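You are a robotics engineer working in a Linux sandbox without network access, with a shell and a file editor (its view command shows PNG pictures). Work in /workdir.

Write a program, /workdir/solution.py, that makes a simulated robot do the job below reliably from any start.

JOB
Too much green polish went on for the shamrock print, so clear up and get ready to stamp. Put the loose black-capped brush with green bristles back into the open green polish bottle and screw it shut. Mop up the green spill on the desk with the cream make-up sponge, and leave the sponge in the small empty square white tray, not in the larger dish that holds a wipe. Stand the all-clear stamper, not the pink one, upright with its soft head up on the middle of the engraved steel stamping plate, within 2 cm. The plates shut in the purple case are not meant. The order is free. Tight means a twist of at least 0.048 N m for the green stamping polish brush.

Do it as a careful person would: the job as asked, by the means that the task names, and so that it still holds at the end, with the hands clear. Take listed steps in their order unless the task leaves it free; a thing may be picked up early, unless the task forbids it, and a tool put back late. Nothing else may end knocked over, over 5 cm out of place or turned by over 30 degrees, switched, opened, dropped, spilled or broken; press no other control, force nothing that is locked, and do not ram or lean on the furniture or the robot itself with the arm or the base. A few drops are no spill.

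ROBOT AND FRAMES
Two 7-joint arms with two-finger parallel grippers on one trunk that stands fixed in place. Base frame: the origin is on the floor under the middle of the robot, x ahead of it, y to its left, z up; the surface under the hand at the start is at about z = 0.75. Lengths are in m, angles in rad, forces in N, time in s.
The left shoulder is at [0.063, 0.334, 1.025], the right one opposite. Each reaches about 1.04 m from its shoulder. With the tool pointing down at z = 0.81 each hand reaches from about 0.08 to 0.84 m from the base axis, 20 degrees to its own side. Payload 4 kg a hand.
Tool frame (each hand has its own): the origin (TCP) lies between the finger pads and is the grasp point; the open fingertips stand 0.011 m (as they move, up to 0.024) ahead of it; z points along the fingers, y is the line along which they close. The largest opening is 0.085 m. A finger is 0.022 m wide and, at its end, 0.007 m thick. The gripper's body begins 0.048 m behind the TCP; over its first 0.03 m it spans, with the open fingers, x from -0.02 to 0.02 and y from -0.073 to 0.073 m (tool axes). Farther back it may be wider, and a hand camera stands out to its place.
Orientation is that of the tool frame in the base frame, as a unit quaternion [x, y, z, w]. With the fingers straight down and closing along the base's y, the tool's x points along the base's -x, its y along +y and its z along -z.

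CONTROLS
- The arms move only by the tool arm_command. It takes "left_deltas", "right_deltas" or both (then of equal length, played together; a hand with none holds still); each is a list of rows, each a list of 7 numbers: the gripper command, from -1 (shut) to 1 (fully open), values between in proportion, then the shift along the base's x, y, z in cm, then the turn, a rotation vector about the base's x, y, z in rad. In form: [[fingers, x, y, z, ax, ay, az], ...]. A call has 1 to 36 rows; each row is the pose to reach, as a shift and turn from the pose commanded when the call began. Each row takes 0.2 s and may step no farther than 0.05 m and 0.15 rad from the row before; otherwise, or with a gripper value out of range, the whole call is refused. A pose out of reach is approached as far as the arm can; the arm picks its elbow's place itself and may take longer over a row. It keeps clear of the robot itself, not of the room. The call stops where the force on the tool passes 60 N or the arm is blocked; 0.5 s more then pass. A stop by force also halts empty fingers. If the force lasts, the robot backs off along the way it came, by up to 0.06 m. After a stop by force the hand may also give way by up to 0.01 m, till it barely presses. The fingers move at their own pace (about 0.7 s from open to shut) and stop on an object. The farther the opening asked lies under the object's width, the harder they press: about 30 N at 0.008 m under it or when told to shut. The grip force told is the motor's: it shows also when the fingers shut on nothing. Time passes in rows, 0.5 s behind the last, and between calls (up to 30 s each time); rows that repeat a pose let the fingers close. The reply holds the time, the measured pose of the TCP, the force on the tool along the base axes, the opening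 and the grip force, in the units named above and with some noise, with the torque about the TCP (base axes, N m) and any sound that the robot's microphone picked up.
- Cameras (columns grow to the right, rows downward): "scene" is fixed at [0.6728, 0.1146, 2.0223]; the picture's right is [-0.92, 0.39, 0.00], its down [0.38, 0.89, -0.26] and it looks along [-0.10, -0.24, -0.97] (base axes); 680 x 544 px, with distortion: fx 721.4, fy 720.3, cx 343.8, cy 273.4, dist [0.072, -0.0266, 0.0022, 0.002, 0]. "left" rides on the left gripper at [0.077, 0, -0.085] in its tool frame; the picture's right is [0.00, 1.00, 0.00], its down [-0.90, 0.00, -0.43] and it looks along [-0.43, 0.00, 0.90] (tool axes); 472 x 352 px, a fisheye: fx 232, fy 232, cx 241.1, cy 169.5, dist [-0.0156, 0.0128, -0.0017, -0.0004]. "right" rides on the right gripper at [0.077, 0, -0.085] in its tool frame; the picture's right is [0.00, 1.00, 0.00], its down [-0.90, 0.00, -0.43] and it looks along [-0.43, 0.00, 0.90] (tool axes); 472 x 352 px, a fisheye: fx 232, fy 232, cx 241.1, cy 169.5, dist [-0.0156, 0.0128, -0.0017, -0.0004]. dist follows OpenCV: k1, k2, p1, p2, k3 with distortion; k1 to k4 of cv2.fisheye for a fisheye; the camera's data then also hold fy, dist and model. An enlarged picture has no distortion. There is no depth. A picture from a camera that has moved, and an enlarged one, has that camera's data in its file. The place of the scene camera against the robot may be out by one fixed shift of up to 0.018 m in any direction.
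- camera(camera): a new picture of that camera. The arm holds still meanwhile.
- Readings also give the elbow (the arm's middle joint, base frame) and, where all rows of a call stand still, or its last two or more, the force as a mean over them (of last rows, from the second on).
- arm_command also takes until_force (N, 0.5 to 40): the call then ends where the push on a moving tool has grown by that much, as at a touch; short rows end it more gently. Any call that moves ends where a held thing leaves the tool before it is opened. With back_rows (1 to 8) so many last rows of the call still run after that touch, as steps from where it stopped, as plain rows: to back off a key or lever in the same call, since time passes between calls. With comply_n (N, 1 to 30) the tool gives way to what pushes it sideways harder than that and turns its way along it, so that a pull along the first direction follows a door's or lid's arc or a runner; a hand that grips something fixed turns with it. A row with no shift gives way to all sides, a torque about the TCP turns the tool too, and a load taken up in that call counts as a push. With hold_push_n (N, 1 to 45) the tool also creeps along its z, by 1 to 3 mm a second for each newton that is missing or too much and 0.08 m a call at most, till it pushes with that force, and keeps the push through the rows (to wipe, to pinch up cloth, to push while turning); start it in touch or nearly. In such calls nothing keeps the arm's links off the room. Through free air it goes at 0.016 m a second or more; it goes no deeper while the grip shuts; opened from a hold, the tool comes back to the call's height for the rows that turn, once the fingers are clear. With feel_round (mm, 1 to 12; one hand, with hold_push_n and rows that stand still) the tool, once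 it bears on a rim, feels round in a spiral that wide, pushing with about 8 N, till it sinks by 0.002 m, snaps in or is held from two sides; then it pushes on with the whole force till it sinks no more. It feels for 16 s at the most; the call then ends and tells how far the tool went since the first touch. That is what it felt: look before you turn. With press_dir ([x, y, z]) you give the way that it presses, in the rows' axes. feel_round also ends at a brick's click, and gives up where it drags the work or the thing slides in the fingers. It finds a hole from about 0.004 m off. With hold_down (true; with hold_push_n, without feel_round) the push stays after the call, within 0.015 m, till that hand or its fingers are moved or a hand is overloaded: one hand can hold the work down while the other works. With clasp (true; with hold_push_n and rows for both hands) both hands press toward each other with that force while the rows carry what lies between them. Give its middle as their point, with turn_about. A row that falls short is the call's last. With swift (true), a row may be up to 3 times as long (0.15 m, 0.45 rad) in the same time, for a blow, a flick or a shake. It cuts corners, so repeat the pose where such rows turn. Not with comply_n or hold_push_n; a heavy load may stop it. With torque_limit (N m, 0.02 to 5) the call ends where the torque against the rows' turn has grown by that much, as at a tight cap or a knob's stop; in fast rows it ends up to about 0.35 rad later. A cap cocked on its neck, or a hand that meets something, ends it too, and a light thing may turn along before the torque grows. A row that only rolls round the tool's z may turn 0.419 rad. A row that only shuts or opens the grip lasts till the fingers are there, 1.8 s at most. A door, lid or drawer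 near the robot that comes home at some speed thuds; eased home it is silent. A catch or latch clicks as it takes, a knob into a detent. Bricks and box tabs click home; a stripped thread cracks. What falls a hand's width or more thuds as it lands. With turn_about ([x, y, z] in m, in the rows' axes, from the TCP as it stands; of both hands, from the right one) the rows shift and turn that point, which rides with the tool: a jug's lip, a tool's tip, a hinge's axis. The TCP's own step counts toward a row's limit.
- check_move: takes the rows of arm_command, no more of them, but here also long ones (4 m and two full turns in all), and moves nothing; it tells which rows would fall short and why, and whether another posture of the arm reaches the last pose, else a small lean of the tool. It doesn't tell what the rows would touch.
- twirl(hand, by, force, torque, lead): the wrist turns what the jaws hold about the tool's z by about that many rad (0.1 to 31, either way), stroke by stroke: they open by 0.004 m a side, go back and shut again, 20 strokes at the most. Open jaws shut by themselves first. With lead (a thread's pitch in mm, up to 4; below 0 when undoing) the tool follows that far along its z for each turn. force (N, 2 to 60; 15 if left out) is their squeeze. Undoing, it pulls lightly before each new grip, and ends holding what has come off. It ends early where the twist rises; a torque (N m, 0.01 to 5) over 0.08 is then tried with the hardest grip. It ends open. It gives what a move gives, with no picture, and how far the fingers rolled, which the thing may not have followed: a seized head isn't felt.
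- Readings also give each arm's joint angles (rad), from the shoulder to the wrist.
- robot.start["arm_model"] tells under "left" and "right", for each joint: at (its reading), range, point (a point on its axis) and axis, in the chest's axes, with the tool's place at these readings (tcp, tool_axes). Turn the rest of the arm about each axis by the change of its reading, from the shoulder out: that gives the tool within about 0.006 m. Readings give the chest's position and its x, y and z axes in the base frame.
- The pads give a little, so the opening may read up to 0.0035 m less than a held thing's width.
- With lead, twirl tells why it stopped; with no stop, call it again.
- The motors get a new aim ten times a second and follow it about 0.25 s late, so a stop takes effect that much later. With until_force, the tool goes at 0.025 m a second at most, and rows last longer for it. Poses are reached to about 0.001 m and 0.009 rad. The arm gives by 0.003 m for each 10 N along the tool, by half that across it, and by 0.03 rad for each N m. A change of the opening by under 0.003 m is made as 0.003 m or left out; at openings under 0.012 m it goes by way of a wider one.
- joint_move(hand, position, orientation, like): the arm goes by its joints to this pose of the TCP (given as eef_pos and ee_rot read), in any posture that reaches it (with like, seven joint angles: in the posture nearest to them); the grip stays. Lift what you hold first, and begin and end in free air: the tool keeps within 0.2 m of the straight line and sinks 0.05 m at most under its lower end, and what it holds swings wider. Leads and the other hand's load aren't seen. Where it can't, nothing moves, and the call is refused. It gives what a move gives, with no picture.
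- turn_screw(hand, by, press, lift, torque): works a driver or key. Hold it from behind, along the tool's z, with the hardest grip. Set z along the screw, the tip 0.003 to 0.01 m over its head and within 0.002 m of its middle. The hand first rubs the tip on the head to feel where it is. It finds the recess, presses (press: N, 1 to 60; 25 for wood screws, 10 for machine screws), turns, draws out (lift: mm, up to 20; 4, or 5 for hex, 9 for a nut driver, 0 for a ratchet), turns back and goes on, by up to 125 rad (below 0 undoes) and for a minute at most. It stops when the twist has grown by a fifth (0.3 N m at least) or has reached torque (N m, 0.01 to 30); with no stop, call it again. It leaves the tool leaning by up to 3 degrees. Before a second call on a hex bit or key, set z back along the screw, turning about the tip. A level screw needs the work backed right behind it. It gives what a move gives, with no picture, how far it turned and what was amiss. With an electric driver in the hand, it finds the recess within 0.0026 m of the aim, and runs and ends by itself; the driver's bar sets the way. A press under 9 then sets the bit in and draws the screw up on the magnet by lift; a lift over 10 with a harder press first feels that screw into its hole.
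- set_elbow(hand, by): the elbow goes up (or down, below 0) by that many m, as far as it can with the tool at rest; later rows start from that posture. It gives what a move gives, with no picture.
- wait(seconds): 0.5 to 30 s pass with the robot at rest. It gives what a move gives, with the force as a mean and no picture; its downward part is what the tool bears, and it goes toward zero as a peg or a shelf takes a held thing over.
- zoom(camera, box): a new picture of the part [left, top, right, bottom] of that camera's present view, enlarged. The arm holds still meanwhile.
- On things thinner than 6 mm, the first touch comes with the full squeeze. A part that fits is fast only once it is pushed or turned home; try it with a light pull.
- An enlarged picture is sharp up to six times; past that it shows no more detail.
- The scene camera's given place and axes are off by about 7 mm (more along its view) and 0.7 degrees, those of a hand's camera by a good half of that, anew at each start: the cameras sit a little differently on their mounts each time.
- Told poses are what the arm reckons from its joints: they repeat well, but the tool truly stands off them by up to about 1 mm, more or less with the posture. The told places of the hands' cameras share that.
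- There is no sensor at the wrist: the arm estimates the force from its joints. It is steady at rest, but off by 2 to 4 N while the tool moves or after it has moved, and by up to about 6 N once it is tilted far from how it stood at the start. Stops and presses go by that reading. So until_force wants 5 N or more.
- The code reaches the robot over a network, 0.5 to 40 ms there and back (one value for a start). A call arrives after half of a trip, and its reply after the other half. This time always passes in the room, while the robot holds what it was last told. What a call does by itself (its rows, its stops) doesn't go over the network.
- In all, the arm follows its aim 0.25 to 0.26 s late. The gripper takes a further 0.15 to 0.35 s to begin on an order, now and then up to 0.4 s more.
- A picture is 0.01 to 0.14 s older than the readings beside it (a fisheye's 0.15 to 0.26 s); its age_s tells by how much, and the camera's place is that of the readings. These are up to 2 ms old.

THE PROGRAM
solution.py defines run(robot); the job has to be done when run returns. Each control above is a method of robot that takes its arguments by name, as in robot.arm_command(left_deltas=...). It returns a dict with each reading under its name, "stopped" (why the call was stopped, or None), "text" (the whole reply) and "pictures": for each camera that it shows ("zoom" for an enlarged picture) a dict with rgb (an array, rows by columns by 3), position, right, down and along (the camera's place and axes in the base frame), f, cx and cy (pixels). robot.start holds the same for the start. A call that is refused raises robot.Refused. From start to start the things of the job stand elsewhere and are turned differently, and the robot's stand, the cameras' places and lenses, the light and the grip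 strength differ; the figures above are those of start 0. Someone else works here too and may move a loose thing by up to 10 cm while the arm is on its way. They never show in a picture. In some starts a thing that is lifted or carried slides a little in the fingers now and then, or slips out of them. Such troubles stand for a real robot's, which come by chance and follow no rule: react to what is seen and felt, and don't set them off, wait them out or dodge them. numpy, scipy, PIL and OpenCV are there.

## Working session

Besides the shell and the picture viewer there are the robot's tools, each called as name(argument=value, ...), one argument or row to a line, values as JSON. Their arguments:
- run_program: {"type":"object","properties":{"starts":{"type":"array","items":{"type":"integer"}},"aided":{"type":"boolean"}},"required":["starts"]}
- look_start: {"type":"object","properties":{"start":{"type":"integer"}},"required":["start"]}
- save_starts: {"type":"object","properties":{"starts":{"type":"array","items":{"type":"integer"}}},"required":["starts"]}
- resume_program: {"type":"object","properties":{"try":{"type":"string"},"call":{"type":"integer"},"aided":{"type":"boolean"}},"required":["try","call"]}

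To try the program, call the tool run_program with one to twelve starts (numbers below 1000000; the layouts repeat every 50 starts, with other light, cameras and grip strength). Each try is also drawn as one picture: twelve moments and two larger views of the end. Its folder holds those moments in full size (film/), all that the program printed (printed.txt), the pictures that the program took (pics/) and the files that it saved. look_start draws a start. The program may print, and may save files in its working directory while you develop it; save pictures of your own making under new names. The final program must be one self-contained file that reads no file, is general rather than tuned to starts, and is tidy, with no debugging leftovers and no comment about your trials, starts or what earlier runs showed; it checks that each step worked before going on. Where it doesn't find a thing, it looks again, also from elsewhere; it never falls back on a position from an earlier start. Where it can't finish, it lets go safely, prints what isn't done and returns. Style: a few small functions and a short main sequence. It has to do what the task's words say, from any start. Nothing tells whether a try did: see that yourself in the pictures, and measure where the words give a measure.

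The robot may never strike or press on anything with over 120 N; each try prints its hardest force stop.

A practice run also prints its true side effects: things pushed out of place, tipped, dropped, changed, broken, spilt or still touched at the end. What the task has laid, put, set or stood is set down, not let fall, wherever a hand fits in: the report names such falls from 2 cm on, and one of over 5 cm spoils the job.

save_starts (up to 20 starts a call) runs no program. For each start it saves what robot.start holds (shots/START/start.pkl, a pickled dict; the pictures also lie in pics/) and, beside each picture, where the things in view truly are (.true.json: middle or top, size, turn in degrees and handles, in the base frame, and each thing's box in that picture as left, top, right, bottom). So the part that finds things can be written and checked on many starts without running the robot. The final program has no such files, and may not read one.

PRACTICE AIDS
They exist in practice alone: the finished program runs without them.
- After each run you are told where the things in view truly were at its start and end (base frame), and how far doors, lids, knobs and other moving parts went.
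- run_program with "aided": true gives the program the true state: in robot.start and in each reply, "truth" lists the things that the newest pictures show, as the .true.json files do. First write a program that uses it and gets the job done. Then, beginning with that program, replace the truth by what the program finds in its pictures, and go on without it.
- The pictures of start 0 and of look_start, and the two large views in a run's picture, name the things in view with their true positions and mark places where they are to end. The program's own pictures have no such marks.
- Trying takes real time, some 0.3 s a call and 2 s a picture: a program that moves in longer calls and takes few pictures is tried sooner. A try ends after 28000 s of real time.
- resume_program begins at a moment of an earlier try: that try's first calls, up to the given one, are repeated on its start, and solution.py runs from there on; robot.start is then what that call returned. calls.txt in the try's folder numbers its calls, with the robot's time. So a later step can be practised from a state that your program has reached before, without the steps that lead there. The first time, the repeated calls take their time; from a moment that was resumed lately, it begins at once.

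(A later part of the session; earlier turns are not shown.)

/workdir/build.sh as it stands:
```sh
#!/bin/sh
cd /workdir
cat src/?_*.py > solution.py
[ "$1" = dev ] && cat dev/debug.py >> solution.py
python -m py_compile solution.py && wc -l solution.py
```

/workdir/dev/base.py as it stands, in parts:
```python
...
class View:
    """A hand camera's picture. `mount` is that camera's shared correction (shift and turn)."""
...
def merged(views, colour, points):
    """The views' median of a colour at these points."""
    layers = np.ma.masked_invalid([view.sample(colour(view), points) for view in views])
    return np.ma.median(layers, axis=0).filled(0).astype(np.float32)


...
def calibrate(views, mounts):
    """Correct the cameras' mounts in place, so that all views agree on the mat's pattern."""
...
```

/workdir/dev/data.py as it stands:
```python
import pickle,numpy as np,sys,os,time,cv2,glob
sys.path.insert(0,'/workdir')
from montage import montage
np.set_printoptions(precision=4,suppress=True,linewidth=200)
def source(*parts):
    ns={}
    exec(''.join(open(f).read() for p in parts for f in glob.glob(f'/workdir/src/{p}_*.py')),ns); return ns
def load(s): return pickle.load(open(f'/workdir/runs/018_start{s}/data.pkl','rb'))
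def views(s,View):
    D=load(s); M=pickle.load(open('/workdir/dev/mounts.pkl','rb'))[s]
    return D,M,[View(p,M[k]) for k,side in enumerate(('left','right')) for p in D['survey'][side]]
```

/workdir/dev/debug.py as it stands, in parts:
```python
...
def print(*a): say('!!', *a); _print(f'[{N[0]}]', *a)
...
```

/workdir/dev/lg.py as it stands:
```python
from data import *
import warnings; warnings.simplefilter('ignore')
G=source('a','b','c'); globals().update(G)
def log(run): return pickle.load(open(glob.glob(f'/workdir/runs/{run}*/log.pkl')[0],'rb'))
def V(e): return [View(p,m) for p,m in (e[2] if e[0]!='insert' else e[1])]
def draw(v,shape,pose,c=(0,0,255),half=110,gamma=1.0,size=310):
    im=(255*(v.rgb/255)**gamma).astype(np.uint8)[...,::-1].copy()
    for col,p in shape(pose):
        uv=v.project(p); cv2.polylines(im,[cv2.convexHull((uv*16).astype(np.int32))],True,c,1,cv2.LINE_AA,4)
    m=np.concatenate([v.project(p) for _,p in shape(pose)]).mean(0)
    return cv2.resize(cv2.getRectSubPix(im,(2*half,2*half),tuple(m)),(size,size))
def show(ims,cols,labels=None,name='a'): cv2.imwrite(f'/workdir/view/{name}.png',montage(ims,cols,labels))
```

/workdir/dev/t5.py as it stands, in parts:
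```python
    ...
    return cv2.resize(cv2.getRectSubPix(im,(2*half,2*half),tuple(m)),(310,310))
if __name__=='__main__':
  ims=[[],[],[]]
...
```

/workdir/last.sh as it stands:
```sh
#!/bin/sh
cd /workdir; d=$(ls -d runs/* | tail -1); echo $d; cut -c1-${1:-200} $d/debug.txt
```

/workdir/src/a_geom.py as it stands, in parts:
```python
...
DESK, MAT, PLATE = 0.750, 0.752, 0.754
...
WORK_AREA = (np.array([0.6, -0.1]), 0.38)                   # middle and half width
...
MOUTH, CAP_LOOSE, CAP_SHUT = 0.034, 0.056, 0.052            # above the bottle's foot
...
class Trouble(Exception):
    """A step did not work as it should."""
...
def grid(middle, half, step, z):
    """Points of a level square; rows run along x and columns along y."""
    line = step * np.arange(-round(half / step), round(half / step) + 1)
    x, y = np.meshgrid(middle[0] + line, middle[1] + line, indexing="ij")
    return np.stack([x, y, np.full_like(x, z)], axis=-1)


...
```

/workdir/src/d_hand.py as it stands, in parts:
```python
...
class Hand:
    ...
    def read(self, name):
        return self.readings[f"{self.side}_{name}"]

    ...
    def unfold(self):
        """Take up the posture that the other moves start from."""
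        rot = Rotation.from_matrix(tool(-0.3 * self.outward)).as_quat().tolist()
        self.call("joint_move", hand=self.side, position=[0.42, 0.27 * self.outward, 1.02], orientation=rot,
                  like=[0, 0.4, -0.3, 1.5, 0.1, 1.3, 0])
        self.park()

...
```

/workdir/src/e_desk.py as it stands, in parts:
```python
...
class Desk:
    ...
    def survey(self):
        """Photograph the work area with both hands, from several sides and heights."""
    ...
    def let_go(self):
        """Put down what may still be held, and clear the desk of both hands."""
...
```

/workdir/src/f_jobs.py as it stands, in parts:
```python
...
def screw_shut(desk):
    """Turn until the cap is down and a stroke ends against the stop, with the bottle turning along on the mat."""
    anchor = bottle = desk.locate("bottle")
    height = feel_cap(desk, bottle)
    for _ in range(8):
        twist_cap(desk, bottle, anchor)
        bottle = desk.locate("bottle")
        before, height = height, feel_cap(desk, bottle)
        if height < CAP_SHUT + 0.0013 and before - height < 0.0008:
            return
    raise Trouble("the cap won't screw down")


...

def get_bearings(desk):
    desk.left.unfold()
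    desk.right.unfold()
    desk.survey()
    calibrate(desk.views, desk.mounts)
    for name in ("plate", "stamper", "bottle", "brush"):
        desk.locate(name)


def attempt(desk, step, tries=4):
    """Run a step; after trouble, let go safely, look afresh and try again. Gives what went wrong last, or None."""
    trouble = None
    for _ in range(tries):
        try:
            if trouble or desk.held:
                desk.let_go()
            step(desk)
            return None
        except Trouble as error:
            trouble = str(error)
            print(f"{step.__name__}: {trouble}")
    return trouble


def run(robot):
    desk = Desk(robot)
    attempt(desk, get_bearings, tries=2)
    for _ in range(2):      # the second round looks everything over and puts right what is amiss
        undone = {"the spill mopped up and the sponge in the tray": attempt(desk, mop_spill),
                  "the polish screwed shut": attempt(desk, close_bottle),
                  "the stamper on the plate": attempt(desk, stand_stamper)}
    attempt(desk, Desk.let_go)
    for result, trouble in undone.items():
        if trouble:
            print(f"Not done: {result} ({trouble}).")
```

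resume_program(
  try="022_start2",
  call=190,
  aided=true,
)

```text
start 2: the program ran to its end; ended at 450 s after 51 calls; force stops 0; side effects: none; picture: runs/028_start2/film.png
truly, at the start (base frame, m): stamping polish bottle middle [0.66, -0.298, 0.768], turned 64.0 degrees; make-up sponge middle [0.51, 0.14, 0.761]; bead tray middle [0.433, -0.259, 0.755], turned -166.0 degrees; nail stamper middle [0.627, -0.203, 0.777], turned -70.0 degrees; spring stamping plate middle [0.768, -0.117, 0.753], turned -128.0 degrees; green stamping polish brush middle [0.761, -0.125, 0.762], turned 116.0 degrees; flowered table mat middle [0.755, -0.1, 0.751], turned -90.0 degrees; wipe dish middle [0.74, 0.185, 0.754], turned -86.0 degrees; lint-free wipe middle [0.745, 0.182, 0.755], its own corners [[0.709, 0.211, 0.755], [0.719, 0.152, 0.755], [0.78, 0.154, 0.755], [0.77, 0.213, 0.755]], 100% lying open; emery board middle [0.688, -0.51, 0.752], turned 0.0 degrees; thirty second key middle [0.685, -0.585, 0.829], slid to -0.0 (shut 0.0, open 0.002); small glass cup middle [0.82, -0.375, 0.765], turned -90.0 degrees; small hand towel middle [0.712, 0.338, 0.753], its own corners [[0.613, 0.442, 0.753], [0.607, 0.244, 0.753], [0.806, 0.238, 0.753], [0.812, 0.435, 0.753]], 100% lying open
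truly, at the end (base frame, m): stamping polish bottle middle [0.668, -0.305, 0.768], turned 36.0 degrees; make-up sponge middle [0.434, -0.259, 0.765]; bead tray middle [0.433, -0.259, 0.755], turned -166.0 degrees; nail stamper middle [0.627, -0.203, 0.777], turned -70.0 degrees; spring stamping plate middle [0.768, -0.117, 0.753], turned -128.0 degrees; green stamping polish brush middle [0.671, -0.306, 0.78], turned -166.0 degrees; small glass cup middle [0.82, -0.375, 0.765], turned -90.0 degrees; emery board middle [0.688, -0.51, 0.752], turned 0.0 degrees; clean-up brush middle [0.866, -0.409, 0.754], turned -86.0 degrees; flowered table mat middle [0.756, -0.1, 0.751], turned -90.0 degrees; polish mixer switch middle [0.914, -0.426, 0.794], slid to 0.0 (shut 0.0, open 0.009); polish mixer middle [0.95, -0.43, 0.772], turned -90.0 degrees; nail stamper middle [0.98, -0.315, 0.775], turned -90.0 degrees; polish mixer cup middle [0.962, -0.43, 0.801], slid to -0.0 (shut 0.0, open 0.003); nail curing lamp middle [0.71, -0.63, 0.789], turned -90.0 degrees; red stamping polish brush middle [0.99, -0.128, 0.786], turned -75.0 degrees
truly, parts that move: thirty second key slides from 0 (shut) to 2 (open) mm: -0 at the start, -0 to -0 on the way, -0 at the end; polish mixer switch slides from 0 (shut) to 9 (open) mm: 0 at the start, 0 to 0 on the way, 0 at the end; polish mixer cup slides from 0 (shut) to 3 (open) mm: -0 at the start, -0 to -0 on the way, -0 at the end; sixty second key slides from 0 (shut) to 2 (open) mm: -0 at the start, -0 to -0 on the way, -0 at the end
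```

```bash
/workdir/last.sh 200
```

```text
runs/028_start2
[185] ** TRUTH brush moved [0.659, -0.298, 0.817] -> [0.666, -0.299, 0.784] tilt 3
[191] close bottle [[-0.1, -1.1]] (58.1, [0.759, 0.808], 157.0) 1.5s
[191] [([0.662, -0.3, 0.768], 0), ([0.666, -0.299, 0.784], 3)]
[196] take bottle [ 0.6668 -0.2992  0.813 ] heading 133 lean 0 0.0156 35.9 [-0.4  1.2 -1.2  1.1  1.1  1.4  1.7]
[197] stroke end [0.6731, -0.2996, 0.8087] [0.2, -0.1, 21.2] 36.1
[200] [([0.675, -0.304, 0.768], 0), ([0.673, -0.301, 0.78], 0)] 170.0 -33.0
[205] close bottle [[0.3, -0.9]] (52.8, [0.756, 0.804], 157.0) 2.0s
[210] take bottle [ 0.6727 -0.3016  0.813 ] heading 133 lean 0 0.0163 35.5 [-0.3  1.2 -1.   1.1  1.   1.3  1.7]
[211] stroke end [0.6712, -0.2982, 0.8108] [1.1, 1.5, 23.6] 35.6
[214] [([0.675, -0.295, 0.768], 0), ([0.672, -0.298, 0.78], 0)] -85.0 72.0
[219] close bottle [[0.5, -1.0]] (52.4, [0.756, 0.804], 157.0) 1.8s
[224] take bottle [ 0.6725 -0.299   0.813 ] heading 134 lean 0 0.0163 35.9 [-0.3  1.1 -0.9  1.1  0.8  1.3  1.8]
[225] stroke end [0.6706, -0.3051, 0.809] [0.2, -0.1, 22.6] 35.7
[228] [([0.668, -0.305, 0.768], 0), ([0.671, -0.306, 0.78], 0)] 36.0 -166.0
[233] close bottle [[-0.5, -1.1]] (54.0, [0.756, 0.804], 158.0) 1.4s
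```

```bash
cd /workdir; python - <<'E'
def sub(f,a,b,n=1):
    s=open(f).read(); assert s.count(a)>=1,(f,a); open(f,'w').write(s.replace(a,b) if n==0 else s.replace(a,b,n))
f='src/f_jobs.py'
sub(f,'''        if height < CAP_SHUT + 0.0013 and before - height < 0.0008:
            return
''','''        if np.hypot(*bottle[3:]) > 0.002:
            raise Trouble("the cap is jammed to one side of the neck")
        if height < CAP_SHUT + 0.0013 and before - height < 0.0008:
            return
''')
s=open(f).read(); a=s.index('def get_bearings')
s=s[:a]+'''def get_bearings(desk):
    desk.left.unfold()
    desk.right.unfold()
    desk.survey()
    calibrate(desk.views, desk.mounts)


def attempt(desk, step, *arguments, tries=4):
    """Run a step; after trouble, let go safely and try again. Gives what went wrong last, or None."""
    trouble = None
    for _ in range(tries):
        try:
            if trouble or desk.held:
                desk.let_go()
            step(desk, *arguments)
            return None
        except Trouble as error:
            trouble = str(error)
            print(f"{step.__name__}: {trouble}")
    return trouble


def run(robot):
    desk = Desk(robot)
    if attempt(desk, get_bearings):
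        print("Nothing is done: the desk couldn't be looked over.")
        return
    for name in ("plate", "stamper", "bottle", "brush"):
        attempt(desk, Desk.locate, name, tries=1)
    for _ in range(2):      # the second round looks everything over and puts right what is amiss
        troubles = {"mopping up and leaving the sponge in the tray": attempt(desk, mop_spill),
                    "shutting the polish": attempt(desk, close_bottle),
                    "standing the stamper on the plate": attempt(desk, stand_stamper)}
    attempt(desk, Desk.let_go)
    for job, trouble in troubles.items():
        if trouble:
            print(f"Not done: {job} ({trouble}).")
'''
open(f,'w').write(s)
E
cat > sum.py <<'E'
import sys,glob,re,pickle,numpy as np
for d in sorted(glob.glob(f'/workdir/runs/{sys.argv[1]}_*'),key=lambda d:int(d.split('start')[-1])):
    L=open(d+'/debug.txt').read().split('\n'); g=lambda p:[m for l in L for m in re.findall(p,l)]
    print(d.split('/')[-1],'marks',[int(float(x)) for x in g(r'marks mm2 (\S+)')],'felt',g(r'felt (\S+)'),'strokez',g(r'stroke end \[\S+ \S+ 0\.(\d+)\]'),'sees',len(g('see off')),'cover',min([float(x) for m in g(r'cover \[(\S+), (\S+)\]') for x in m] or [0]),'takes',' '.join(f'{a[:2]}{b}' for a,b in g(r'take (\w+) .* lean (\d+)')),'grip',g(r'take b\w+ .* lean \d+ \S+ (\S+)')[:1])
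    for l in L:
        m=re.search(r'(close|survey) (\w+) (\[.*?\]\]|\[\])',l)
        if m:
            e=eval(m.group(3)); lim=3 if m.group(1)=='close' else 40
            if not e or np.hypot(*e[0])>lim or (m.group(1)=='close' and len(e)>1): print('    ',l[:130])
        elif '**' in l or '!!' in l: print('    ',l[:170])
E
./build.sh dev
```

```text
1125 solution.py
```

run_program(
  starts=[0,2,6,8,23,28,37],
  aided=true,
)

```text
start 0: the program ran to its end; ended at 574 s after 329 calls; force stops 0; side effects: none; picture: runs/029_start0/film.png
truly, at the start (base frame, m): stamping polish bottle middle [0.778, -0.204, 0.768], turned 81.0 degrees; make-up sponge middle [0.41, 0.14, 0.761]; bead tray middle [0.444, -0.398, 0.755], turned -135.0 degrees; nail stamper middle [0.745, -0.282, 0.777], turned 9.0 degrees; spring stamping plate middle [0.668, -0.117, 0.753], turned -128.0 degrees; thirty second key middle [0.585, -0.585, 0.829], slid to -0.0 (shut 0.0, open 0.002); emery board middle [0.588, -0.51, 0.752], turned 0.0 degrees; nail curing lamp middle [0.61, -0.63, 0.789], turned -90.0 degrees; sixty second key middle [0.585, -0.675, 0.829], slid to -0.0 (shut 0.0, open 0.002); small glass cup middle [0.72, -0.375, 0.765], turned -90.0 degrees; clean-up brush middle [0.765, -0.409, 0.754], turned -86.0 degrees; polish mixer switch middle [0.814, -0.426, 0.794], slid to 0.0 (shut 0.0, open 0.009); wipe dish middle [0.64, 0.185, 0.754], turned -86.0 degrees; lint-free wipe middle [0.645, 0.182, 0.755], its own corners [[0.609, 0.211, 0.755], [0.619, 0.152, 0.755], [0.68, 0.154, 0.755], [0.67, 0.213, 0.755]], 100% lying open; flowered table mat middle [0.655, -0.1, 0.751], turned -90.0 degrees; green stamping polish brush middle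 [0.661, -0.125, 0.762], turned 115.0 degrees
truly, at the end (base frame, m): stamping polish bottle middle [0.779, -0.203, 0.768], turned -146.0 degrees; make-up sponge middle [0.444, -0.397, 0.765]; bead tray middle [0.444, -0.398, 0.755], turned -135.0 degrees; nail stamper middle [0.666, -0.115, 0.779], turned 9.0 degrees; spring stamping plate middle [0.668, -0.117, 0.753], turned -128.0 degrees; thirty second key middle [0.585, -0.585, 0.829], slid to -0.0 (shut 0.0, open 0.002); emery board middle [0.588, -0.51, 0.752], turned 0.0 degrees; purple stand practice nail middle [0.37, -0.72, 0.766], turned -90.0 degrees; sixty second key middle [0.585, -0.675, 0.829], slid to -0.0 (shut 0.0, open 0.002); small hand towel middle [0.613, 0.338, 0.753], its own corners [[0.513, 0.441, 0.753], [0.507, 0.244, 0.753], [0.706, 0.238, 0.753], [0.712, 0.435, 0.753]], 100% lying open; nail curing lamp middle [0.61, -0.63, 0.789], turned -90.0 degrees; gold stand practice nail middle [0.45, -0.72, 0.766], turned -90.0 degrees; blue stand practice nail middle [0.37, -0.78, 0.766], turned -90.0 degrees
truly, parts that move: thirty second key slides from 0 (shut) to 2 (open) mm: -0 at the start, -0 to -0 on the way, -0 at the end; sixty second key slides from 0 (shut) to 2 (open) mm: -0 at the start, -0 to -0 on the way, -0 at the end; polish mixer switch slides from 0 (shut) to 9 (open) mm: 0 at the start, 0 to 0 on the way, 0 at the end; remover pump lid turns from 0 (shut) to 150 (open) degrees: 0.1 at the start, 0.1 to 0.1 on the way, 0.1 at the end; plate case lid turns from 0 (shut) to 110 (open) degrees: -0 at the start, -0 to -0 on the way, -0 at the end; polish mixer cup slides from 0 (shut) to 3 (open) mm: -0 at the start, -0 to -0 on the way, -0 at the end

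start 2: the program ran to its end; ended at 1141 s after 701 calls; force stops 0; side effects: none; picture: runs/029_start2/film.png
truly, at the start (base frame, m): stamping polish bottle middle [0.66, -0.298, 0.768], turned 64.0 degrees; make-up sponge middle [0.51, 0.14, 0.761]; bead tray middle [0.433, -0.259, 0.755], turned -166.0 degrees; nail stamper middle [0.627, -0.203, 0.777], turned -70.0 degrees; spring stamping plate middle [0.768, -0.117, 0.753], turned -128.0 degrees; green stamping polish brush middle [0.761, -0.125, 0.762], turned 116.0 degrees; flowered table mat middle [0.755, -0.1, 0.751], turned -90.0 degrees; wipe dish middle [0.74, 0.185, 0.754], turned -86.0 degrees; lint-free wipe middle [0.745, 0.182, 0.755], its own corners [[0.709, 0.211, 0.755], [0.719, 0.152, 0.755], [0.78, 0.154, 0.755], [0.77, 0.213, 0.755]], 100% lying open; emery board middle [0.688, -0.51, 0.752], turned 0.0 degrees; thirty second key middle [0.685, -0.585, 0.829], slid to -0.0 (shut 0.0, open 0.002); small glass cup middle [0.82, -0.375, 0.765], turned -90.0 degrees; small hand towel middle [0.712, 0.338, 0.753], its own corners [[0.613, 0.442, 0.753], [0.607, 0.244, 0.753], [0.806, 0.238, 0.753], [0.812, 0.435, 0.753]], 100% lying open
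truly, at the end (base frame, m): stamping polish bottle middle [0.669, -0.302, 0.768], turned -146.0 degrees; make-up sponge middle [0.434, -0.259, 0.765]; bead tray middle [0.433, -0.259, 0.755], turned -166.0 degrees; nail stamper middle [0.768, -0.117, 0.779], turned -70.0 degrees; spring stamping plate middle [0.768, -0.116, 0.753], turned -128.0 degrees; purple stand practice nail middle [0.47, -0.72, 0.766], turned -90.0 degrees; thirty second key middle [0.685, -0.585, 0.829], slid to -0.0 (shut 0.0, open 0.002); green stamping polish brush middle [0.669, -0.302, 0.78], turned 163.0 degrees
truly, parts that move: thirty second key slides from 0 (shut) to 2 (open) mm: -0 at the start, -0 to -0 on the way, -0 at the end; remover pump lid turns from 0 (shut) to 150 (open) degrees: 0.1 at the start, 0.1 to 0.1 on the way, 0.1 at the end; polish mixer switch slides from 0 (shut) to 9 (open) mm: 0 at the start, 0 to 0 on the way, 0 at the end; polish mixer cup slides from 0 (shut) to 3 (open) mm: -0 at the start, -0 to -0 on the way, -0 at the end; sixty second key slides from 0 (shut) to 2 (open) mm: -0 at the start, -0 to -0 on the way, -0 at the end
[128] mop_spill: the sponge can't be found
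[200] mop_spill: the sponge can't be found
[272] mop_spill: the sponge can't be found
[344] mop_spill: the sponge can't be found
[562] mop_spill: the sponge can't be found

start 6: the program ran to its end; ended at 691 s after 388 calls; force stops 0; side effects: none; picture: runs/029_start6/film.png
truly, at the start (base frame, m): stamping polish bottle middle [0.781, -0.147, 0.768], turned 49.0 degrees; make-up sponge middle [0.46, 0.14, 0.761]; bead tray middle [0.327, -0.3, 0.755], turned 31.0 degrees; nail stamper middle [0.668, -0.25, 0.777], turned -156.0 degrees; spring stamping plate middle [0.718, -0.117, 0.753], turned -128.0 degrees; thirty second key middle [0.635, -0.585, 0.829], slid to -0.0 (shut 0.0, open 0.002); wipe dish middle [0.69, 0.185, 0.754], turned -86.0 degrees; lint-free wipe middle [0.695, 0.182, 0.755], its own corners [[0.659, 0.211, 0.755], [0.669, 0.152, 0.755], [0.73, 0.154, 0.755], [0.72, 0.213, 0.755]], 100% lying open; emery board middle [0.638, -0.51, 0.752], turned 0.0 degrees; remover pump lid middle [0.807, 0.19, 0.849], turned to 0.1 degrees (shut 0.0, open 150.0); small hand towel middle [0.663, 0.338, 0.753], its own corners [[0.563, 0.441, 0.753], [0.557, 0.244, 0.753], [0.756, 0.238, 0.753], [0.762, 0.435, 0.753]], 100% lying open; nail curing lamp middle [0.66, -0.63, 0.789], turned -90.0 degrees; scraper card middle [0.755, 0.048, 0.752], turned -12.0 degrees; small glass cup middle [0.77, -0.375, 0.765], turned -90.0 degrees; remover pump bottle middle [0.811, 0.19, 0.8], turned -90.0 degrees; sixty second key middle [0.635, -0.675, 0.829], slid to -0.0 (shut 0.0, open 0.002)
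truly, at the end (base frame, m): stamping polish bottle middle [0.784, -0.147, 0.768], turned -176.0 degrees; make-up sponge middle [0.33, -0.301, 0.765]; bead tray middle [0.327, -0.3, 0.755], turned 31.0 degrees; nail stamper middle [0.719, -0.118, 0.779], turned -155.0 degrees; spring stamping plate middle [0.718, -0.117, 0.753], turned -128.0 degrees; thirty second key middle [0.635, -0.585, 0.829], slid to -0.0 (shut 0.0, open 0.002); purple stand practice nail middle [0.42, -0.72, 0.766], turned -90.0 degrees; emery board middle [0.638, -0.51, 0.752], turned 0.0 degrees; gold stand practice nail middle [0.5, -0.72, 0.766], turned -90.0 degrees; sixty second key middle [0.635, -0.675, 0.829], slid to -0.0 (shut 0.0, open 0.002)
truly, parts that move: thirty second key slides from 0 (shut) to 2 (open) mm: -0 at the start, -0 to -0 on the way, -0 at the end; remover pump lid turns from 0 (shut) to 150 (open) degrees: 0.1 at the start, 0.1 to 0.1 on the way, 0.1 at the end; sixty second key slides from 0 (shut) to 2 (open) mm: -0 at the start, -0 to -0 on the way, -0 at the end; polish mixer switch slides from 0 (shut) to 9 (open) mm: 0 at the start, 0 to 0 on the way, 0 at the end; polish mixer cup slides from 0 (shut) to 3 (open) mm: -0 at the start, -0 to -0 on the way, -0 at the end; nail dryer switch slides from 0 (shut) to 9 (open) mm: 0 at the start, 0 to 0 on the way, 0 at the end
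[350] mop_spill: no place to look from
[358] mop_spill: no place to look from
[366] mop_spill: no place to look from
[374] mop_spill: no place to look from
[388] Not done: mopping up and leaving the sponge in the tray (no place to look from).

start 8: the program ran to its end; ended at 652 s after 374 calls; force stops 0; side effects: none; picture: runs/029_start8/film.png
truly, at the start (base frame, m): stamping polish bottle middle [0.849, -0.304, 0.768], turned 163.0 degrees; make-up sponge middle [0.51, 0.14, 0.761]; bead tray middle [0.411, -0.149, 0.755], turned 121.0 degrees; nail stamper middle [0.755, -0.008, 0.777], turned 157.0 degrees; spring stamping plate middle [0.768, -0.117, 0.753], turned -128.0 degrees; wipe dish middle [0.74, 0.185, 0.754], turned -86.0 degrees; lint-free wipe middle [0.745, 0.182, 0.755], its own corners [[0.709, 0.211, 0.755], [0.719, 0.152, 0.755], [0.78, 0.154, 0.755], [0.77, 0.213, 0.755]], 100% lying open; small hand towel middle [0.712, 0.338, 0.753], its own corners [[0.613, 0.442, 0.753], [0.607, 0.244, 0.753], [0.806, 0.238, 0.753], [0.812, 0.435, 0.753]], 100% lying open; remover pump lid middle [0.857, 0.19, 0.849], turned to 0.1 degrees (shut 0.0, open 150.0); emery board middle [0.688, -0.51, 0.752], turned 0.0 degrees; thirty second key middle [0.685, -0.585, 0.829], slid to -0.0 (shut 0.0, open 0.002); scraper card middle [0.805, 0.048, 0.752], turned -12.0 degrees; remover pump bottle middle [0.861, 0.19, 0.8], turned -90.0 degrees; green stamping polish brush middle [0.761, -0.125, 0.762], turned 115.0 degrees; small glass cup middle [0.82, -0.375, 0.765], turned -90.0 degrees; flowered table mat middle [0.755, -0.1, 0.751], turned -90.0 degrees
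truly, at the end (base frame, m): stamping polish bottle middle [0.85, -0.306, 0.768], turned -76.0 degrees; make-up sponge middle [0.41, -0.15, 0.765]; bead tray middle [0.411, -0.149, 0.755], turned 122.0 degrees; nail stamper middle [0.768, -0.117, 0.779], turned 157.0 degrees; spring stamping plate middle [0.768, -0.116, 0.753], turned -128.0 degrees; purple stand practice nail middle [0.47, -0.72, 0.766], turned -90.0 degrees; thirty second key middle [0.685, -0.585, 0.829], slid to -0.0 (shut 0.0, open 0.002)
truly, parts that move: remover pump lid turns from 0 (shut) to 150 (open) degrees: 0.1 at the start, 0.1 to 0.1 on the way, 0.1 at the end; thirty second key slides from 0 (shut) to 2 (open) mm: -0 at the start, -0 to -0 on the way, -0 at the end; polish mixer switch slides from 0 (shut) to 9 (open) mm: 0 at the start, 0 to 0 on the way, 0 at the end; polish mixer cup slides from 0 (shut) to 3 (open) mm: -0 at the start, -0 to -0 on the way, -0 at the end; plate case lid turns from 0 (shut) to 110 (open) degrees: -0 at the start, -0 to -0 on the way, -0 at the end

start 23: the program ran to its end; ended at 526 s after 300 calls; force stops 0; side effects: none; picture: runs/029_start23/film.png
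truly, at the start (base frame, m): stamping polish bottle middle [0.654, -0.226, 0.768], turned 64.0 degrees; make-up sponge middle [0.51, 0.09, 0.761]; bead tray middle [0.371, -0.221, 0.755], turned -67.0 degrees; nail stamper middle [0.883, -0.146, 0.777], turned -12.0 degrees; spring stamping plate middle [0.768, -0.167, 0.753], turned -128.0 degrees; wipe dish middle [0.74, 0.135, 0.754], turned -86.0 degrees; lint-free wipe middle [0.745, 0.132, 0.755], its own corners [[0.709, 0.161, 0.755], [0.719, 0.102, 0.755], [0.78, 0.104, 0.755], [0.77, 0.163, 0.755]], 100% lying open; small hand towel middle [0.713, 0.288, 0.753], its own corners [[0.613, 0.391, 0.753], [0.607, 0.194, 0.753], [0.806, 0.188, 0.753], [0.812, 0.385, 0.753]], 100% lying open; remover pump lid middle [0.857, 0.14, 0.849], turned to 0.1 degrees (shut 0.0, open 150.0); remover pump bottle middle [0.861, 0.14, 0.8], turned -90.0 degrees; scraper card middle [0.805, -0.002, 0.752], turned -12.0 degrees; green stamping polish brush middle [0.761, -0.175, 0.762], turned 116.0 degrees; flowered table mat middle [0.755, -0.15, 0.751], turned -90.0 degrees
truly, at the end (base frame, m): stamping polish bottle middle [0.661, -0.228, 0.768], turned -177.0 degrees; make-up sponge middle [0.371, -0.221, 0.765]; bead tray middle [0.371, -0.221, 0.755], turned -67.0 degrees; nail stamper middle [0.768, -0.166, 0.779], turned -12.0 degrees; spring stamping plate middle [0.768, -0.166, 0.753], turned -128.0 degrees
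truly, parts that move: remover pump lid turns from 0 (shut) to 150 (open) degrees: 0.1 at the start, 0.1 to 0.1 on the way, 0.1 at the end; thirty second key slides from 0 (shut) to 2 (open) mm: -0 at the start, -0 to -0 on the way, -0 at the end; polish mixer switch slides from 0 (shut) to 9 (open) mm: 0 at the start, 0 to 0 on the way, 0 at the end; polish mixer cup slides from 0 (shut) to 3 (open) mm: -0 at the start, -0 to -0 on the way, -0 at the end

start 28: the program ran to its end; ended at 586 s after 335 calls; force stops 0; side effects: none; picture: runs/029_start28/film.png
truly, at the start (base frame, m): stamping polish bottle middle [0.865, -0.109, 0.768], turned -128.0 degrees; make-up sponge middle [0.51, 0.19, 0.761]; bead tray middle [0.449, -0.232, 0.755], turned -124.0 degrees; nail stamper middle [0.655, -0.12, 0.777], turned -36.0 degrees; spring stamping plate middle [0.768, -0.067, 0.753], turned -128.0 degrees; thirty second key middle [0.685, -0.535, 0.829], slid to -0.0 (shut 0.0, open 0.002); green stamping polish brush middle [0.761, -0.075, 0.762], turned 116.0 degrees; emery board middle [0.688, -0.46, 0.752], turned 0.0 degrees; flowered table mat middle [0.755, -0.05, 0.751], turned -90.0 degrees; wipe dish middle [0.74, 0.235, 0.754], turned -86.0 degrees; lint-free wipe middle [0.745, 0.232, 0.755], its own corners [[0.709, 0.261, 0.755], [0.719, 0.202, 0.755], [0.78, 0.204, 0.755], [0.77, 0.263, 0.755]], 100% lying open
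truly, at the end (base frame, m): stamping polish bottle middle [0.866, -0.107, 0.768], turned 14.0 degrees; make-up sponge middle [0.449, -0.232, 0.765]; bead tray middle [0.449, -0.232, 0.755], turned -124.0 degrees; nail stamper middle [0.764, -0.064, 0.779], turned -36.0 degrees; spring stamping plate middle [0.763, -0.064, 0.753], turned -133.0 degrees; purple stand practice nail middle [0.47, -0.67, 0.766], turned -90.0 degrees; thirty second key middle [0.685, -0.535, 0.829], slid to -0.0 (shut 0.0, open 0.002); gold stand practice nail middle [0.55, -0.67, 0.766], turned -90.0 degrees; blue stand practice nail middle [0.47, -0.73, 0.766], turned -90.0 degrees; sixty second key middle [0.685, -0.625, 0.829], slid to -0.0 (shut 0.0, open 0.002)
truly, parts that move: thirty second key slides from 0 (shut) to 2 (open) mm: -0 at the start, -0 to -0 on the way, -0 at the end; sixty second key slides from 0 (shut) to 2 (open) mm: -0 at the start, -0 to -0 on the way, -0 at the end; remover pump lid turns from 0 (shut) to 150 (open) degrees: 0.1 at the start, 0.1 to 0.1 on the way, 0.1 at the end; polish mixer switch slides from 0 (shut) to 9 (open) mm: 0 at the start, 0 to 0 on the way, 0 at the end; polish mixer cup slides from 0 (shut) to 3 (open) mm: -0 at the start, -0 to -0 on the way, -0 at the end
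[188] close_bottle: something is under the bottle
[275] close_bottle: something is under the bottle

start 37: the program ran to its end; ended at 1580 s after 1022 calls; force stops 0; side effects: dispenser tipped; dispenser was pushed out of place; lint roller was pushed out of place; picture: runs/029_start37/film.png
truly, at the start (base frame, m): stamping polish bottle middle [0.608, -0.132, 0.768], turned 88.0 degrees; make-up sponge middle [0.41, 0.09, 0.761]; bead tray middle [0.293, -0.398, 0.755], turned -95.0 degrees; nail stamper middle [0.712, -0.305, 0.777], turned -70.0 degrees; spring stamping plate middle [0.668, -0.167, 0.753], turned -128.0 degrees; thirty second key middle [0.585, -0.635, 0.829], slid to -0.0 (shut 0.0, open 0.002); emery board middle [0.588, -0.56, 0.752], turned 0.0 degrees; small glass cup middle [0.72, -0.425, 0.765], turned -90.0 degrees; nail curing lamp middle [0.61, -0.68, 0.789], turned -90.0 degrees; sixty second key middle [0.585, -0.725, 0.829], slid to -0.0 (shut 0.0, open 0.002); wipe dish middle [0.64, 0.135, 0.754], turned -86.0 degrees; lint-free wipe middle [0.645, 0.132, 0.755], its own corners [[0.609, 0.161, 0.755], [0.619, 0.102, 0.755], [0.68, 0.104, 0.755], [0.67, 0.163, 0.755]], 100% lying open; clean-up brush middle [0.765, -0.459, 0.754], turned -86.0 degrees; green stamping polish brush middle [0.661, -0.175, 0.762], turned 116.0 degrees; polish mixer switch middle [0.814, -0.476, 0.794], slid to 0.0 (shut 0.0, open 0.009); flowered table mat middle [0.655, -0.15, 0.751], turned -90.0 degrees
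truly, at the end (base frame, m): stamping polish bottle middle [0.608, -0.132, 0.768], turned 89.0 degrees; make-up sponge middle [0.65, -0.189, 0.774]; bead tray middle [0.293, -0.398, 0.755], turned -95.0 degrees; nail stamper middle [0.712, -0.305, 0.777], turned -70.0 degrees; spring stamping plate middle [0.669, -0.166, 0.756], turned -127.0 degrees; thirty second key middle [0.585, -0.635, 0.829], slid to -0.0 (shut 0.0, open 0.002); emery board middle [0.588, -0.56, 0.752], turned 0.0 degrees; plate case lid middle [0.65, 0.47, 0.782], turned to -0.0 degrees (shut 0.0, open 110.0); love stamping plate middle [0.648, 0.468, 0.758], turned -89.0 degrees; plate case middle [0.648, 0.47, 0.765], turned -90.0 degrees; winter stamping plate middle [0.65, 0.47, 0.755], turned -90.0 degrees; small hand towel middle [0.613, 0.288, 0.753], its own corners [[0.513, 0.391, 0.753], [0.507, 0.194, 0.753], [0.706, 0.188, 0.753], [0.712, 0.385, 0.753]], 100% lying open; sixty second key middle [0.585, -0.725, 0.829], slid to -0.0 (shut 0.0, open 0.002); purple stand practice nail middle [0.37, -0.77, 0.766], turned -90.0 degrees; nail curing lamp middle [0.61, -0.68, 0.789], turned -90.0 degrees
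truly, parts that move: thirty second key slides from 0 (shut) to 2 (open) mm: -0 at the start, -0 to -0 on the way, -0 at the end; sixty second key slides from 0 (shut) to 2 (open) mm: -0 at the start, -0 to -0 on the way, -0 at the end; polish mixer switch slides from 0 (shut) to 9 (open) mm: 0 at the start, 0 to 0 on the way, 0 at the end; plate case lid turns from 0 (shut) to 110 (open) degrees: -0 at the start, -0 to -0 on the way, -0 at the end; remover pump lid turns from 0 (shut) to 150 (open) degrees: 0.1 at the start, 0 to 0.4 on the way, -0 at the end; polish mixer cup slides from 0 (shut) to 3 (open) mm: -0 at the start, -0 to -0 on the way, -0 at the end; small dotting drawer slides from 0 (shut) to 100 (open) mm: 0 at the start, 0 to 0 on the way, 0 at the end; small sticks drawer slides from 0 (shut) to 100 (open) mm: 0 at the start, 0 to 0 on the way, 0 at the end
[72] mop_spill: stopped in row 2 (right hand): the held thing left the tool; the commanded pose is now the measured one
[190] mop_spill: the sponge can't be found
[263] mop_spill: the sponge can't be found
[336] mop_spill: the sponge can't be found
[378] close_bottle: the brush can't be found
[418] close_bottle: the brush can't be found
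[458] close_bottle: the brush can't be found
[498] close_bottle: the brush can't be found
[506] stand_stamper: something else lies on the middle of the plate
[516] stand_stamper: something else lies on the middle of the plate
[526] stand_stamper: something else lies on the middle of the plate
[536] stand_stamper: something else lies on the middle of the plate
[606] mop_spill: the sponge can't be found
[678] mop_spill: the sponge can't be found
[751] mop_spill: the sponge can't be found
[824] mop_spill: the sponge can't be found
[862] close_bottle: the brush can't be found
[902] close_bottle: the brush can't be found
[942] close_bottle: the brush can't be found
[982] close_bottle: the brush can't be found
[990] stand_stamper: something else lies on the middle of the plate
[1000] stand_stamper: something else lies on the middle of the plate
[1010] stand_stamper: something else lies on the middle of the plate
[1020] stand_stamper: something else lies on the middle of the plate
[1022] Not done: mopping up and leaving the sponge in the tray (the sponge can't be found).
[1022] Not done: shutting the polish (the brush can't be found).
[1022] Not done: standing the stamper on the plate (something else lies on the middle of the plate).
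```

```bash
cd /workdir; python sum.py 029
```

```text
029_start0 marks [1670, 190, 24, 0, 0] felt ['55.8', '54.1', '52.3', '52.2'] strokez ['8111', '8094', '8096'] sees 2 cover 0.69 takes sp0 br0 br55 bo5 bo0 bo0 bo0 bo5 st0 grip ['29.9']
     [62] survey sponge [[469.9, -441.1], [2.1, -2.9], [-162.3, -365.2]]  2.0s
     [66] close sponge []  1.2s
029_start2 marks [1567, 168, 0, 0] felt ['55.2', '53.6', '51.8', '51.7'] strokez ['8075', '8106', '8097', '8113'] sees 2 cover 0.84 takes br5 br55 bo0 bo0 bo0 st5 sp0 grip ['35.9']
     [54] close brush [[2.9, 2.5]]  0.8s
     [62] survey sponge [[-178.8, -555.7], [-166.1, 6.8], [458.4, -443.3]]  2.2s
     [66] close sponge []  0.9s
     [70] close sponge []  0.1s
     [74] close sponge []  1.1s
     [78] close sponge []  0.1s
     [112] survey sponge [[396.6, -568.1], [459.4, -445.6], [-236.9, -373.4]]  2.1s
     [116] close sponge []  0.6s
     [120] close sponge []  0.6s
     [124] close sponge []  1.4s
     [128] close sponge []  1.4s
     [128] !! mop_spill: the sponge can't be found
     [134] survey sponge [[396.6, -568.1], [459.4, -445.6], [-236.9, -373.4]]  2.5s
     [138] close sponge []  0.6s
     [142] close sponge []  0.5s
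     [146] close sponge []  0.9s
     [150] close sponge []  0.9s
     [184] survey sponge [[-165.5, 13.3], [397.0, -567.0], [458.2, -445.2]]  2.2s
     [188] close sponge []  0.1s
     [192] close sponge []  0.6s
     [196] close sponge []  0.5s
     [200] close sponge []  0.1s
     [200] !! mop_spill: the sponge can't be found
     [206] survey sponge [[-165.5, 13.3], [397.0, -567.0], [458.2, -445.2]]  2.3s
     [210] close sponge []  0.6s
     [214] close sponge []  0.7s
     [218] close sponge []  0.5s
     [222] close sponge []  0.1s
     [256] survey sponge [[-222.2, -515.5], [396.3, -571.7], [455.1, -109.9]]  2.3s
     [260] close sponge []  0.5s
     [264] close sponge []  0.4s
     [268] close sponge []  0.9s
     [272] close sponge []  0.4s
     [272] !! mop_spill: the sponge can't be found
     [278] survey sponge [[-222.2, -515.5], [396.3, -571.7], [455.1, -109.9]]  2.0s
     [282] close sponge []  0.1s
     [286] close sponge []  0.5s
     [290] close sponge []  0.9s
     [294] close sponge []  0.5s
     [328] survey sponge [[-165.4, 12.8], [458.8, -444.7], [454.1, -108.8]]  2.0s
     [332] close sponge []  0.1s
     [336] close sponge []  0.5s
     [340] close sponge []  1.1s
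     [344] close sponge []  0.1s
     [344] !! mop_spill: the sponge can't be found
     [496] survey sponge [[-165.4, 12.8], [458.8, -444.7], [454.1, -108.8]]  1.9s
     [500] close sponge []  0.1s
     [504] close sponge []  0.5s
     [508] close sponge []  1.3s
     [512] close sponge []  0.5s
     [546] survey sponge [[397.2, -569.7], [454.8, -109.0], [-217.9, -509.5]]  2.1s
     [550] close sponge []  0.4s
     [554] close sponge []  0.5s
     [558] close sponge []  0.1s
     [562] close sponge []  0.1s
     [562] !! mop_spill: the sponge can't be found
     [568] survey sponge [[397.2, -569.7], [454.8, -109.0], [-217.9, -509.5]]  2.1s
     [572] close sponge []  0.6s
     [576] close sponge []  0.8s
     [580] close sponge []  0.1s
     [584] close sponge []  0.1s
     [618] survey sponge [[-164.5, 22.7], [-221.4, -513.2], [455.4, -91.4]]  2.4s
     [622] close sponge []  0.1s
     [626] close sponge []  0.1s
     [630] close sponge []  2.2s
029_start6 marks [1669, 307, 0, 0] felt ['55.7', '54.0', '52.1', '51.9'] strokez ['811', '81', '8092'] sees 2 cover 0.76 takes sp0 br0 br55 bo5 bo0 bo0 bo0 bo5 st0 grip ['32.9']
     [62] survey sponge [[397.2, -569.7], [468.0, -441.4], [282.7, -235.6]]  1.8s
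     [66] close sponge [[419.7, -588.2]]  0.5s
     [70] close sponge []  0.5s
     [74] close sponge []  0.6s
     [78] close sponge []  0.1s
     [314] close sponge []  0.1s
     [348] survey sponge [[640.6, 432.3], [599.9, -3.5], [413.4, 210.1]]  2.3s
     [350] !! mop_spill: no place to look from
     [356] survey sponge [[640.6, 432.3], [599.9, -3.5], [413.4, 210.1]]  2.2s
     [358] !! mop_spill: no place to look from
     [364] survey sponge [[640.6, 432.3], [599.9, -3.5], [413.4, 210.1]]  1.9s
     [366] !! mop_spill: no place to look from
     [372] survey sponge [[640.6, 432.3], [599.9, -3.5], [413.4, 210.1]]  2.0s
     [374] !! mop_spill: no place to look from
     [388] !! Not done: mopping up and leaving the sponge in the tray (no place to look from).
029_start8 marks [1688, 262, 0, 0] felt ['55.3', '53.6', '51.8', '51.5'] strokez ['8109', '8095', '8119'] sees 2 cover 0.74 takes sp0 br5 br55 bo15 bo0 bo0 bo0 bo15 st10 grip ['43.6']
     [62] survey sponge [[-240.4, -376.8], [454.9, -338.4], [455.5, -106.4]]  1.8s
     [66] close sponge []  0.6s
     [70] close sponge []  0.7s
     [74] close sponge []  0.9s
     [78] close sponge []  0.9s
     [112] survey sponge [[455.3, -103.1], [-238.9, -374.9], [457.8, -445.1]]  2.0s
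     [116] close sponge []  0.9s
     [120] close sponge []  1.4s
     [124] close sponge []  1.2s
029_start23 marks [1722, 237, 15, 0, 0] felt ['55.9', '54.2', '52.1', '52.1'] strokez ['8104', '8096', '809'] sees 2 cover 0.74 takes sp0 br5 br55 bo0 bo0 bo0 st25 grip ['31.1']
     [62] survey sponge [[458.6, -444.7], [3.2, -3.1], [-165.5, 76.1]]  2.2s
     [66] close sponge []  0.5s
029_start28 marks [1709, 326, 21, 0, 0] felt ['54.8', '52.9', '51.2', '51.0'] strokez ['8113', '8095', '8109'] sees 2 cover 0.73 takes sp0 br10 br55 bo25 bo0 bo0 bo0 bo25 st10 grip ['29.9']
     [62] survey sponge [[-164.4, -28.4], [2.1, -0.7], [-247.0, -413.0]]  2.1s
     [66] close sponge []  0.1s
     [188] !! close_bottle: something is under the bottle
     [275] !! close_bottle: something is under the bottle
029_start37 marks [1681, 126, 0, 0] felt [] strokez [] sees 0 cover 0 takes sp0 sp0 grip []
     [58] survey tray [[356.2, 208.0], [392.2, 256.0], [419.8, 193.6]]  3.9s
     [62] close tray [[357.2, 207.5]]  1.2s
     [72] ** arm_command stopped in row 2 (right hand): the held thing left the tool; the commanded pose is now the measured one [] [0.4103, 0.0892, 0.8016]
     [72] !! mop_spill: stopped in row 2 (right hand): the held thing left the tool; the commanded pose is now the measured one
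     [83] close tray [[357.7, 207.5]]  1.3s
     [136] close tray [[357.2, 206.0]]  1.2s
     [140] close sponge []  0.1s
     [178] close sponge []  0.1s
     [182] close sponge []  0.1s
     [186] close sponge []  0.8s
     [190] close sponge []  0.1s
     [190] !! mop_spill: the sponge can't be found
     [196] close tray [[357.7, 206.0]]  1.2s
     [200] close sponge []  0.1s
     [204] close sponge []  0.1s
     [208] close sponge []  0.1s
     [212] close sponge []  0.1s
     [246] survey sponge [[165.7, -260.8], [-405.1, -31.5], [-1.3, -0.4]]  2.3s
     [250] close sponge []  0.1s
     [255] close sponge []  0.7s
     [259] close sponge []  0.1s
     [263] close sponge []  0.8s
     [263] !! mop_spill: the sponge can't be found
     [269] close tray [[357.7, 206.0]]  1.2s
     [269] survey sponge [[165.7, -260.8], [-405.1, -31.5], [-1.3, -0.4]]  2.2s
     [273] close sponge []  0.1s
     [278] close sponge []  0.5s
     [282] close sponge []  0.1s
     [286] close sponge []  0.9s
     [320] survey sponge [[313.3, 161.1], [168.7, -261.9], [237.8, -163.5]]  2.2s
     [324] close sponge []  0.1s
     [328] close sponge []  0.1s
     [332] close sponge []  1.0s
     [336] close sponge []  0.1s
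     [336] !! mop_spill: the sponge can't be found
     [344] close brush []  0.0s
     [378] survey brush []  2.0s
     [378] !! close_bottle: the brush can't be found
     [384] survey brush []  1.6s
     [418] survey brush []  1.9s
     [418] !! close_bottle: the brush can't be found
     [424] survey brush []  1.6s
     [458] survey brush []  2.0s
     [458] !! close_bottle: the brush can't be found
     [464] survey brush []  1.7s
     [498] survey brush []  1.6s
     [498] !! close_bottle: the brush can't be found
     [506] !! stand_stamper: something else lies on the middle of the plate
     [516] !! stand_stamper: something else lies on the middle of the plate
     [526] !! stand_stamper: something else lies on the middle of the plate
     [536] !! stand_stamper: something else lies on the middle of the plate
     [540] close tray [[357.7, 206.5]]  1.0s
     [540] survey sponge [[-403.3, -36.4], [168.2, -261.4], [-413.7, -242.6]]  1.8s
     [544] close sponge []  0.5s
     [548] close sponge []  0.1s
     [552] close sponge []  0.1s
     [556] close sponge []  0.1s
     [590] survey sponge [[163.9, -261.7], [-411.0, -240.2], [313.0, 156.4]]  1.9s
     [594] close sponge []  0.1s
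     [598] close sponge []  0.1s
     [602] close sponge []  0.1s
     [606] close sponge []  0.1s
     [606] !! mop_spill: the sponge can't be found
     [612] close tray [[357.7, 206.5]]  1.0s
     [612] survey sponge [[163.9, -261.7], [-411.0, -240.2], [313.0, 156.4]]  1.8s
     [616] close sponge []  0.1s
     [620] close sponge []  0.1s
     [624] close sponge []  0.1s
     [628] close sponge []  0.1s
     [662] survey sponge [[167.6, -262.2], [-413.4, -240.9], [-403.9, -33.0]]  2.3s
     [666] close sponge []  0.1s
     [670] close sponge []  0.1s
     [674] close sponge []  0.6s
     [678] close sponge []  0.1s
     [678] !! mop_spill: the sponge can't be found
     [684] close tray [[357.7, 206.5]]  1.4s
     [684] survey sponge [[167.6, -262.2], [-413.4, -240.9], [-403.9, -33.0]]  2.4s
     [688] close sponge []  0.1s
     [692] close sponge []  0.1s
     [696] close sponge []  1.0s
     [700] close sponge []  0.1s
     [734] survey sponge [[-413.6, -240.3], [170.5, -261.2], [-404.1, -31.6]]  2.7s
     [738] close sponge []  0.1s
     [742] close sponge []  0.1s
     [747] close sponge []  0.5s
     [751] close sponge []  0.1s
     [751] !! mop_spill: the sponge can't be found
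     [757] close tray [[357.7, 206.0]]  1.4s
     [757] survey sponge [[-413.6, -240.3], [170.5, -261.2], [-404.1, -31.6]]  2.5s
     [761] close sponge []  0.1s
     [765] close sponge []  0.1s
     [770] close sponge []  0.6s
     [774] close sponge []  0.1s
     [808] survey sponge [[166.3, -262.8], [-411.0, -238.8], [237.8, -160.9]]  2.8s
     [812] close sponge []  0.1s
     [816] close sponge []  0.1s
     [820] close sponge []  1.1s
     [824] close sponge []  0.1s
     [824] !! mop_spill: the sponge can't be found
     [828] survey brush []  2.0s
     [862] survey brush []  2.4s
     [862] !! close_bottle: the brush can't be found
     [868] survey brush []  2.3s
     [902] survey brush []  2.3s
     [902] !! close_bottle: the brush can't be found
     [908] survey brush []  2.1s
     [942] survey brush []  2.1s
     [942] !! close_bottle: the brush can't be found
     [948] survey brush []  2.2s
     [982] survey brush []  2.4s
     [982] !! close_bottle: the brush can't be found
     [990] !! stand_stamper: something else lies on the middle of the plate
     [1000] !! stand_stamper: something else lies on the middle of the plate
     [1010] !! stand_stamper: something else lies on the middle of the plate
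     [1020] !! stand_stamper: something else lies on the middle of the plate
     [1022] !! Not done: mopping up and leaving the sponge in the tray (the sponge can't be found).
     [1022] !! Not done: shutting the polish (the brush can't be found).
     [1022] !! Not done: standing the stamper on the plate (something else lies on the middle of the plate).
```

```bash
cd /workdir/dev; cat > sets.py <<'E'
from lg import *
import json
NAMES = {'stamping polish bottle': 'bottle', 'green stamping polish brush': 'brush', 'nail stamper': 'stamper','bead tray': 'tray', 'make-up sponge': 'sponge', 'spring stamping plate': 'plate','wipe dish':'dish'}
def start_truth(s):
    T={}
    for f in glob.glob(f'/workdir/shots/{s}/pics/*.true.json'):
        for t in json.load(open(f))['things']:
            if t['name'] in NAMES: T[NAMES[t['name']]]=np.array(t['centre'])
    return T
def build():
    S=[]
    for s in range(4,16):
        D,M,Vs=views(s,View); S.append((f'018_{s}',s,[(v.picture,v.mount) for v in Vs]))
    for d in sorted(glob.glob('/workdir/runs/*/log.pkl')):
        n=d.split('/')[-2]
        if int(n[:3]) in range(22,29): continue
        L=[e for e in pickle.load(open(d,'rb')) if e[0]=='survey']
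        if L and L[0][1]=='plate': S.append((n.replace('start',''),int(n.split('start')[1]),L[0][2]))
    pickle.dump(S,open('/workdir/dev/surveys.pkl','wb'))
def surveys():
    for n,s,P in pickle.load(open('/workdir/dev/surveys.pkl','rb')): yield n,start_truth(s%50),[View(p,m) for p,m in P]
def mosaic(vs,pts):
    return np.stack([merged(vs,lambda v:v.rgb[...,k].copy(),pts) for k in (2,1,0)],-1).clip(0,255).astype(np.uint8)
if __name__=='__main__':
    build(); ims=[]
    for n,T,vs in surveys():
        if n in('029_2','029_6','029_37'):
            pts=grid(*WORK_AREA,0.0015,DESK+0.016)
            ims+=[mosaic(vs,pts),(merged(vs,cream,pts)*255).astype(np.uint8)]
    show(ims[0::2]+ims[1::2],3)
E
python sets.py
```

```text
(no output)
```

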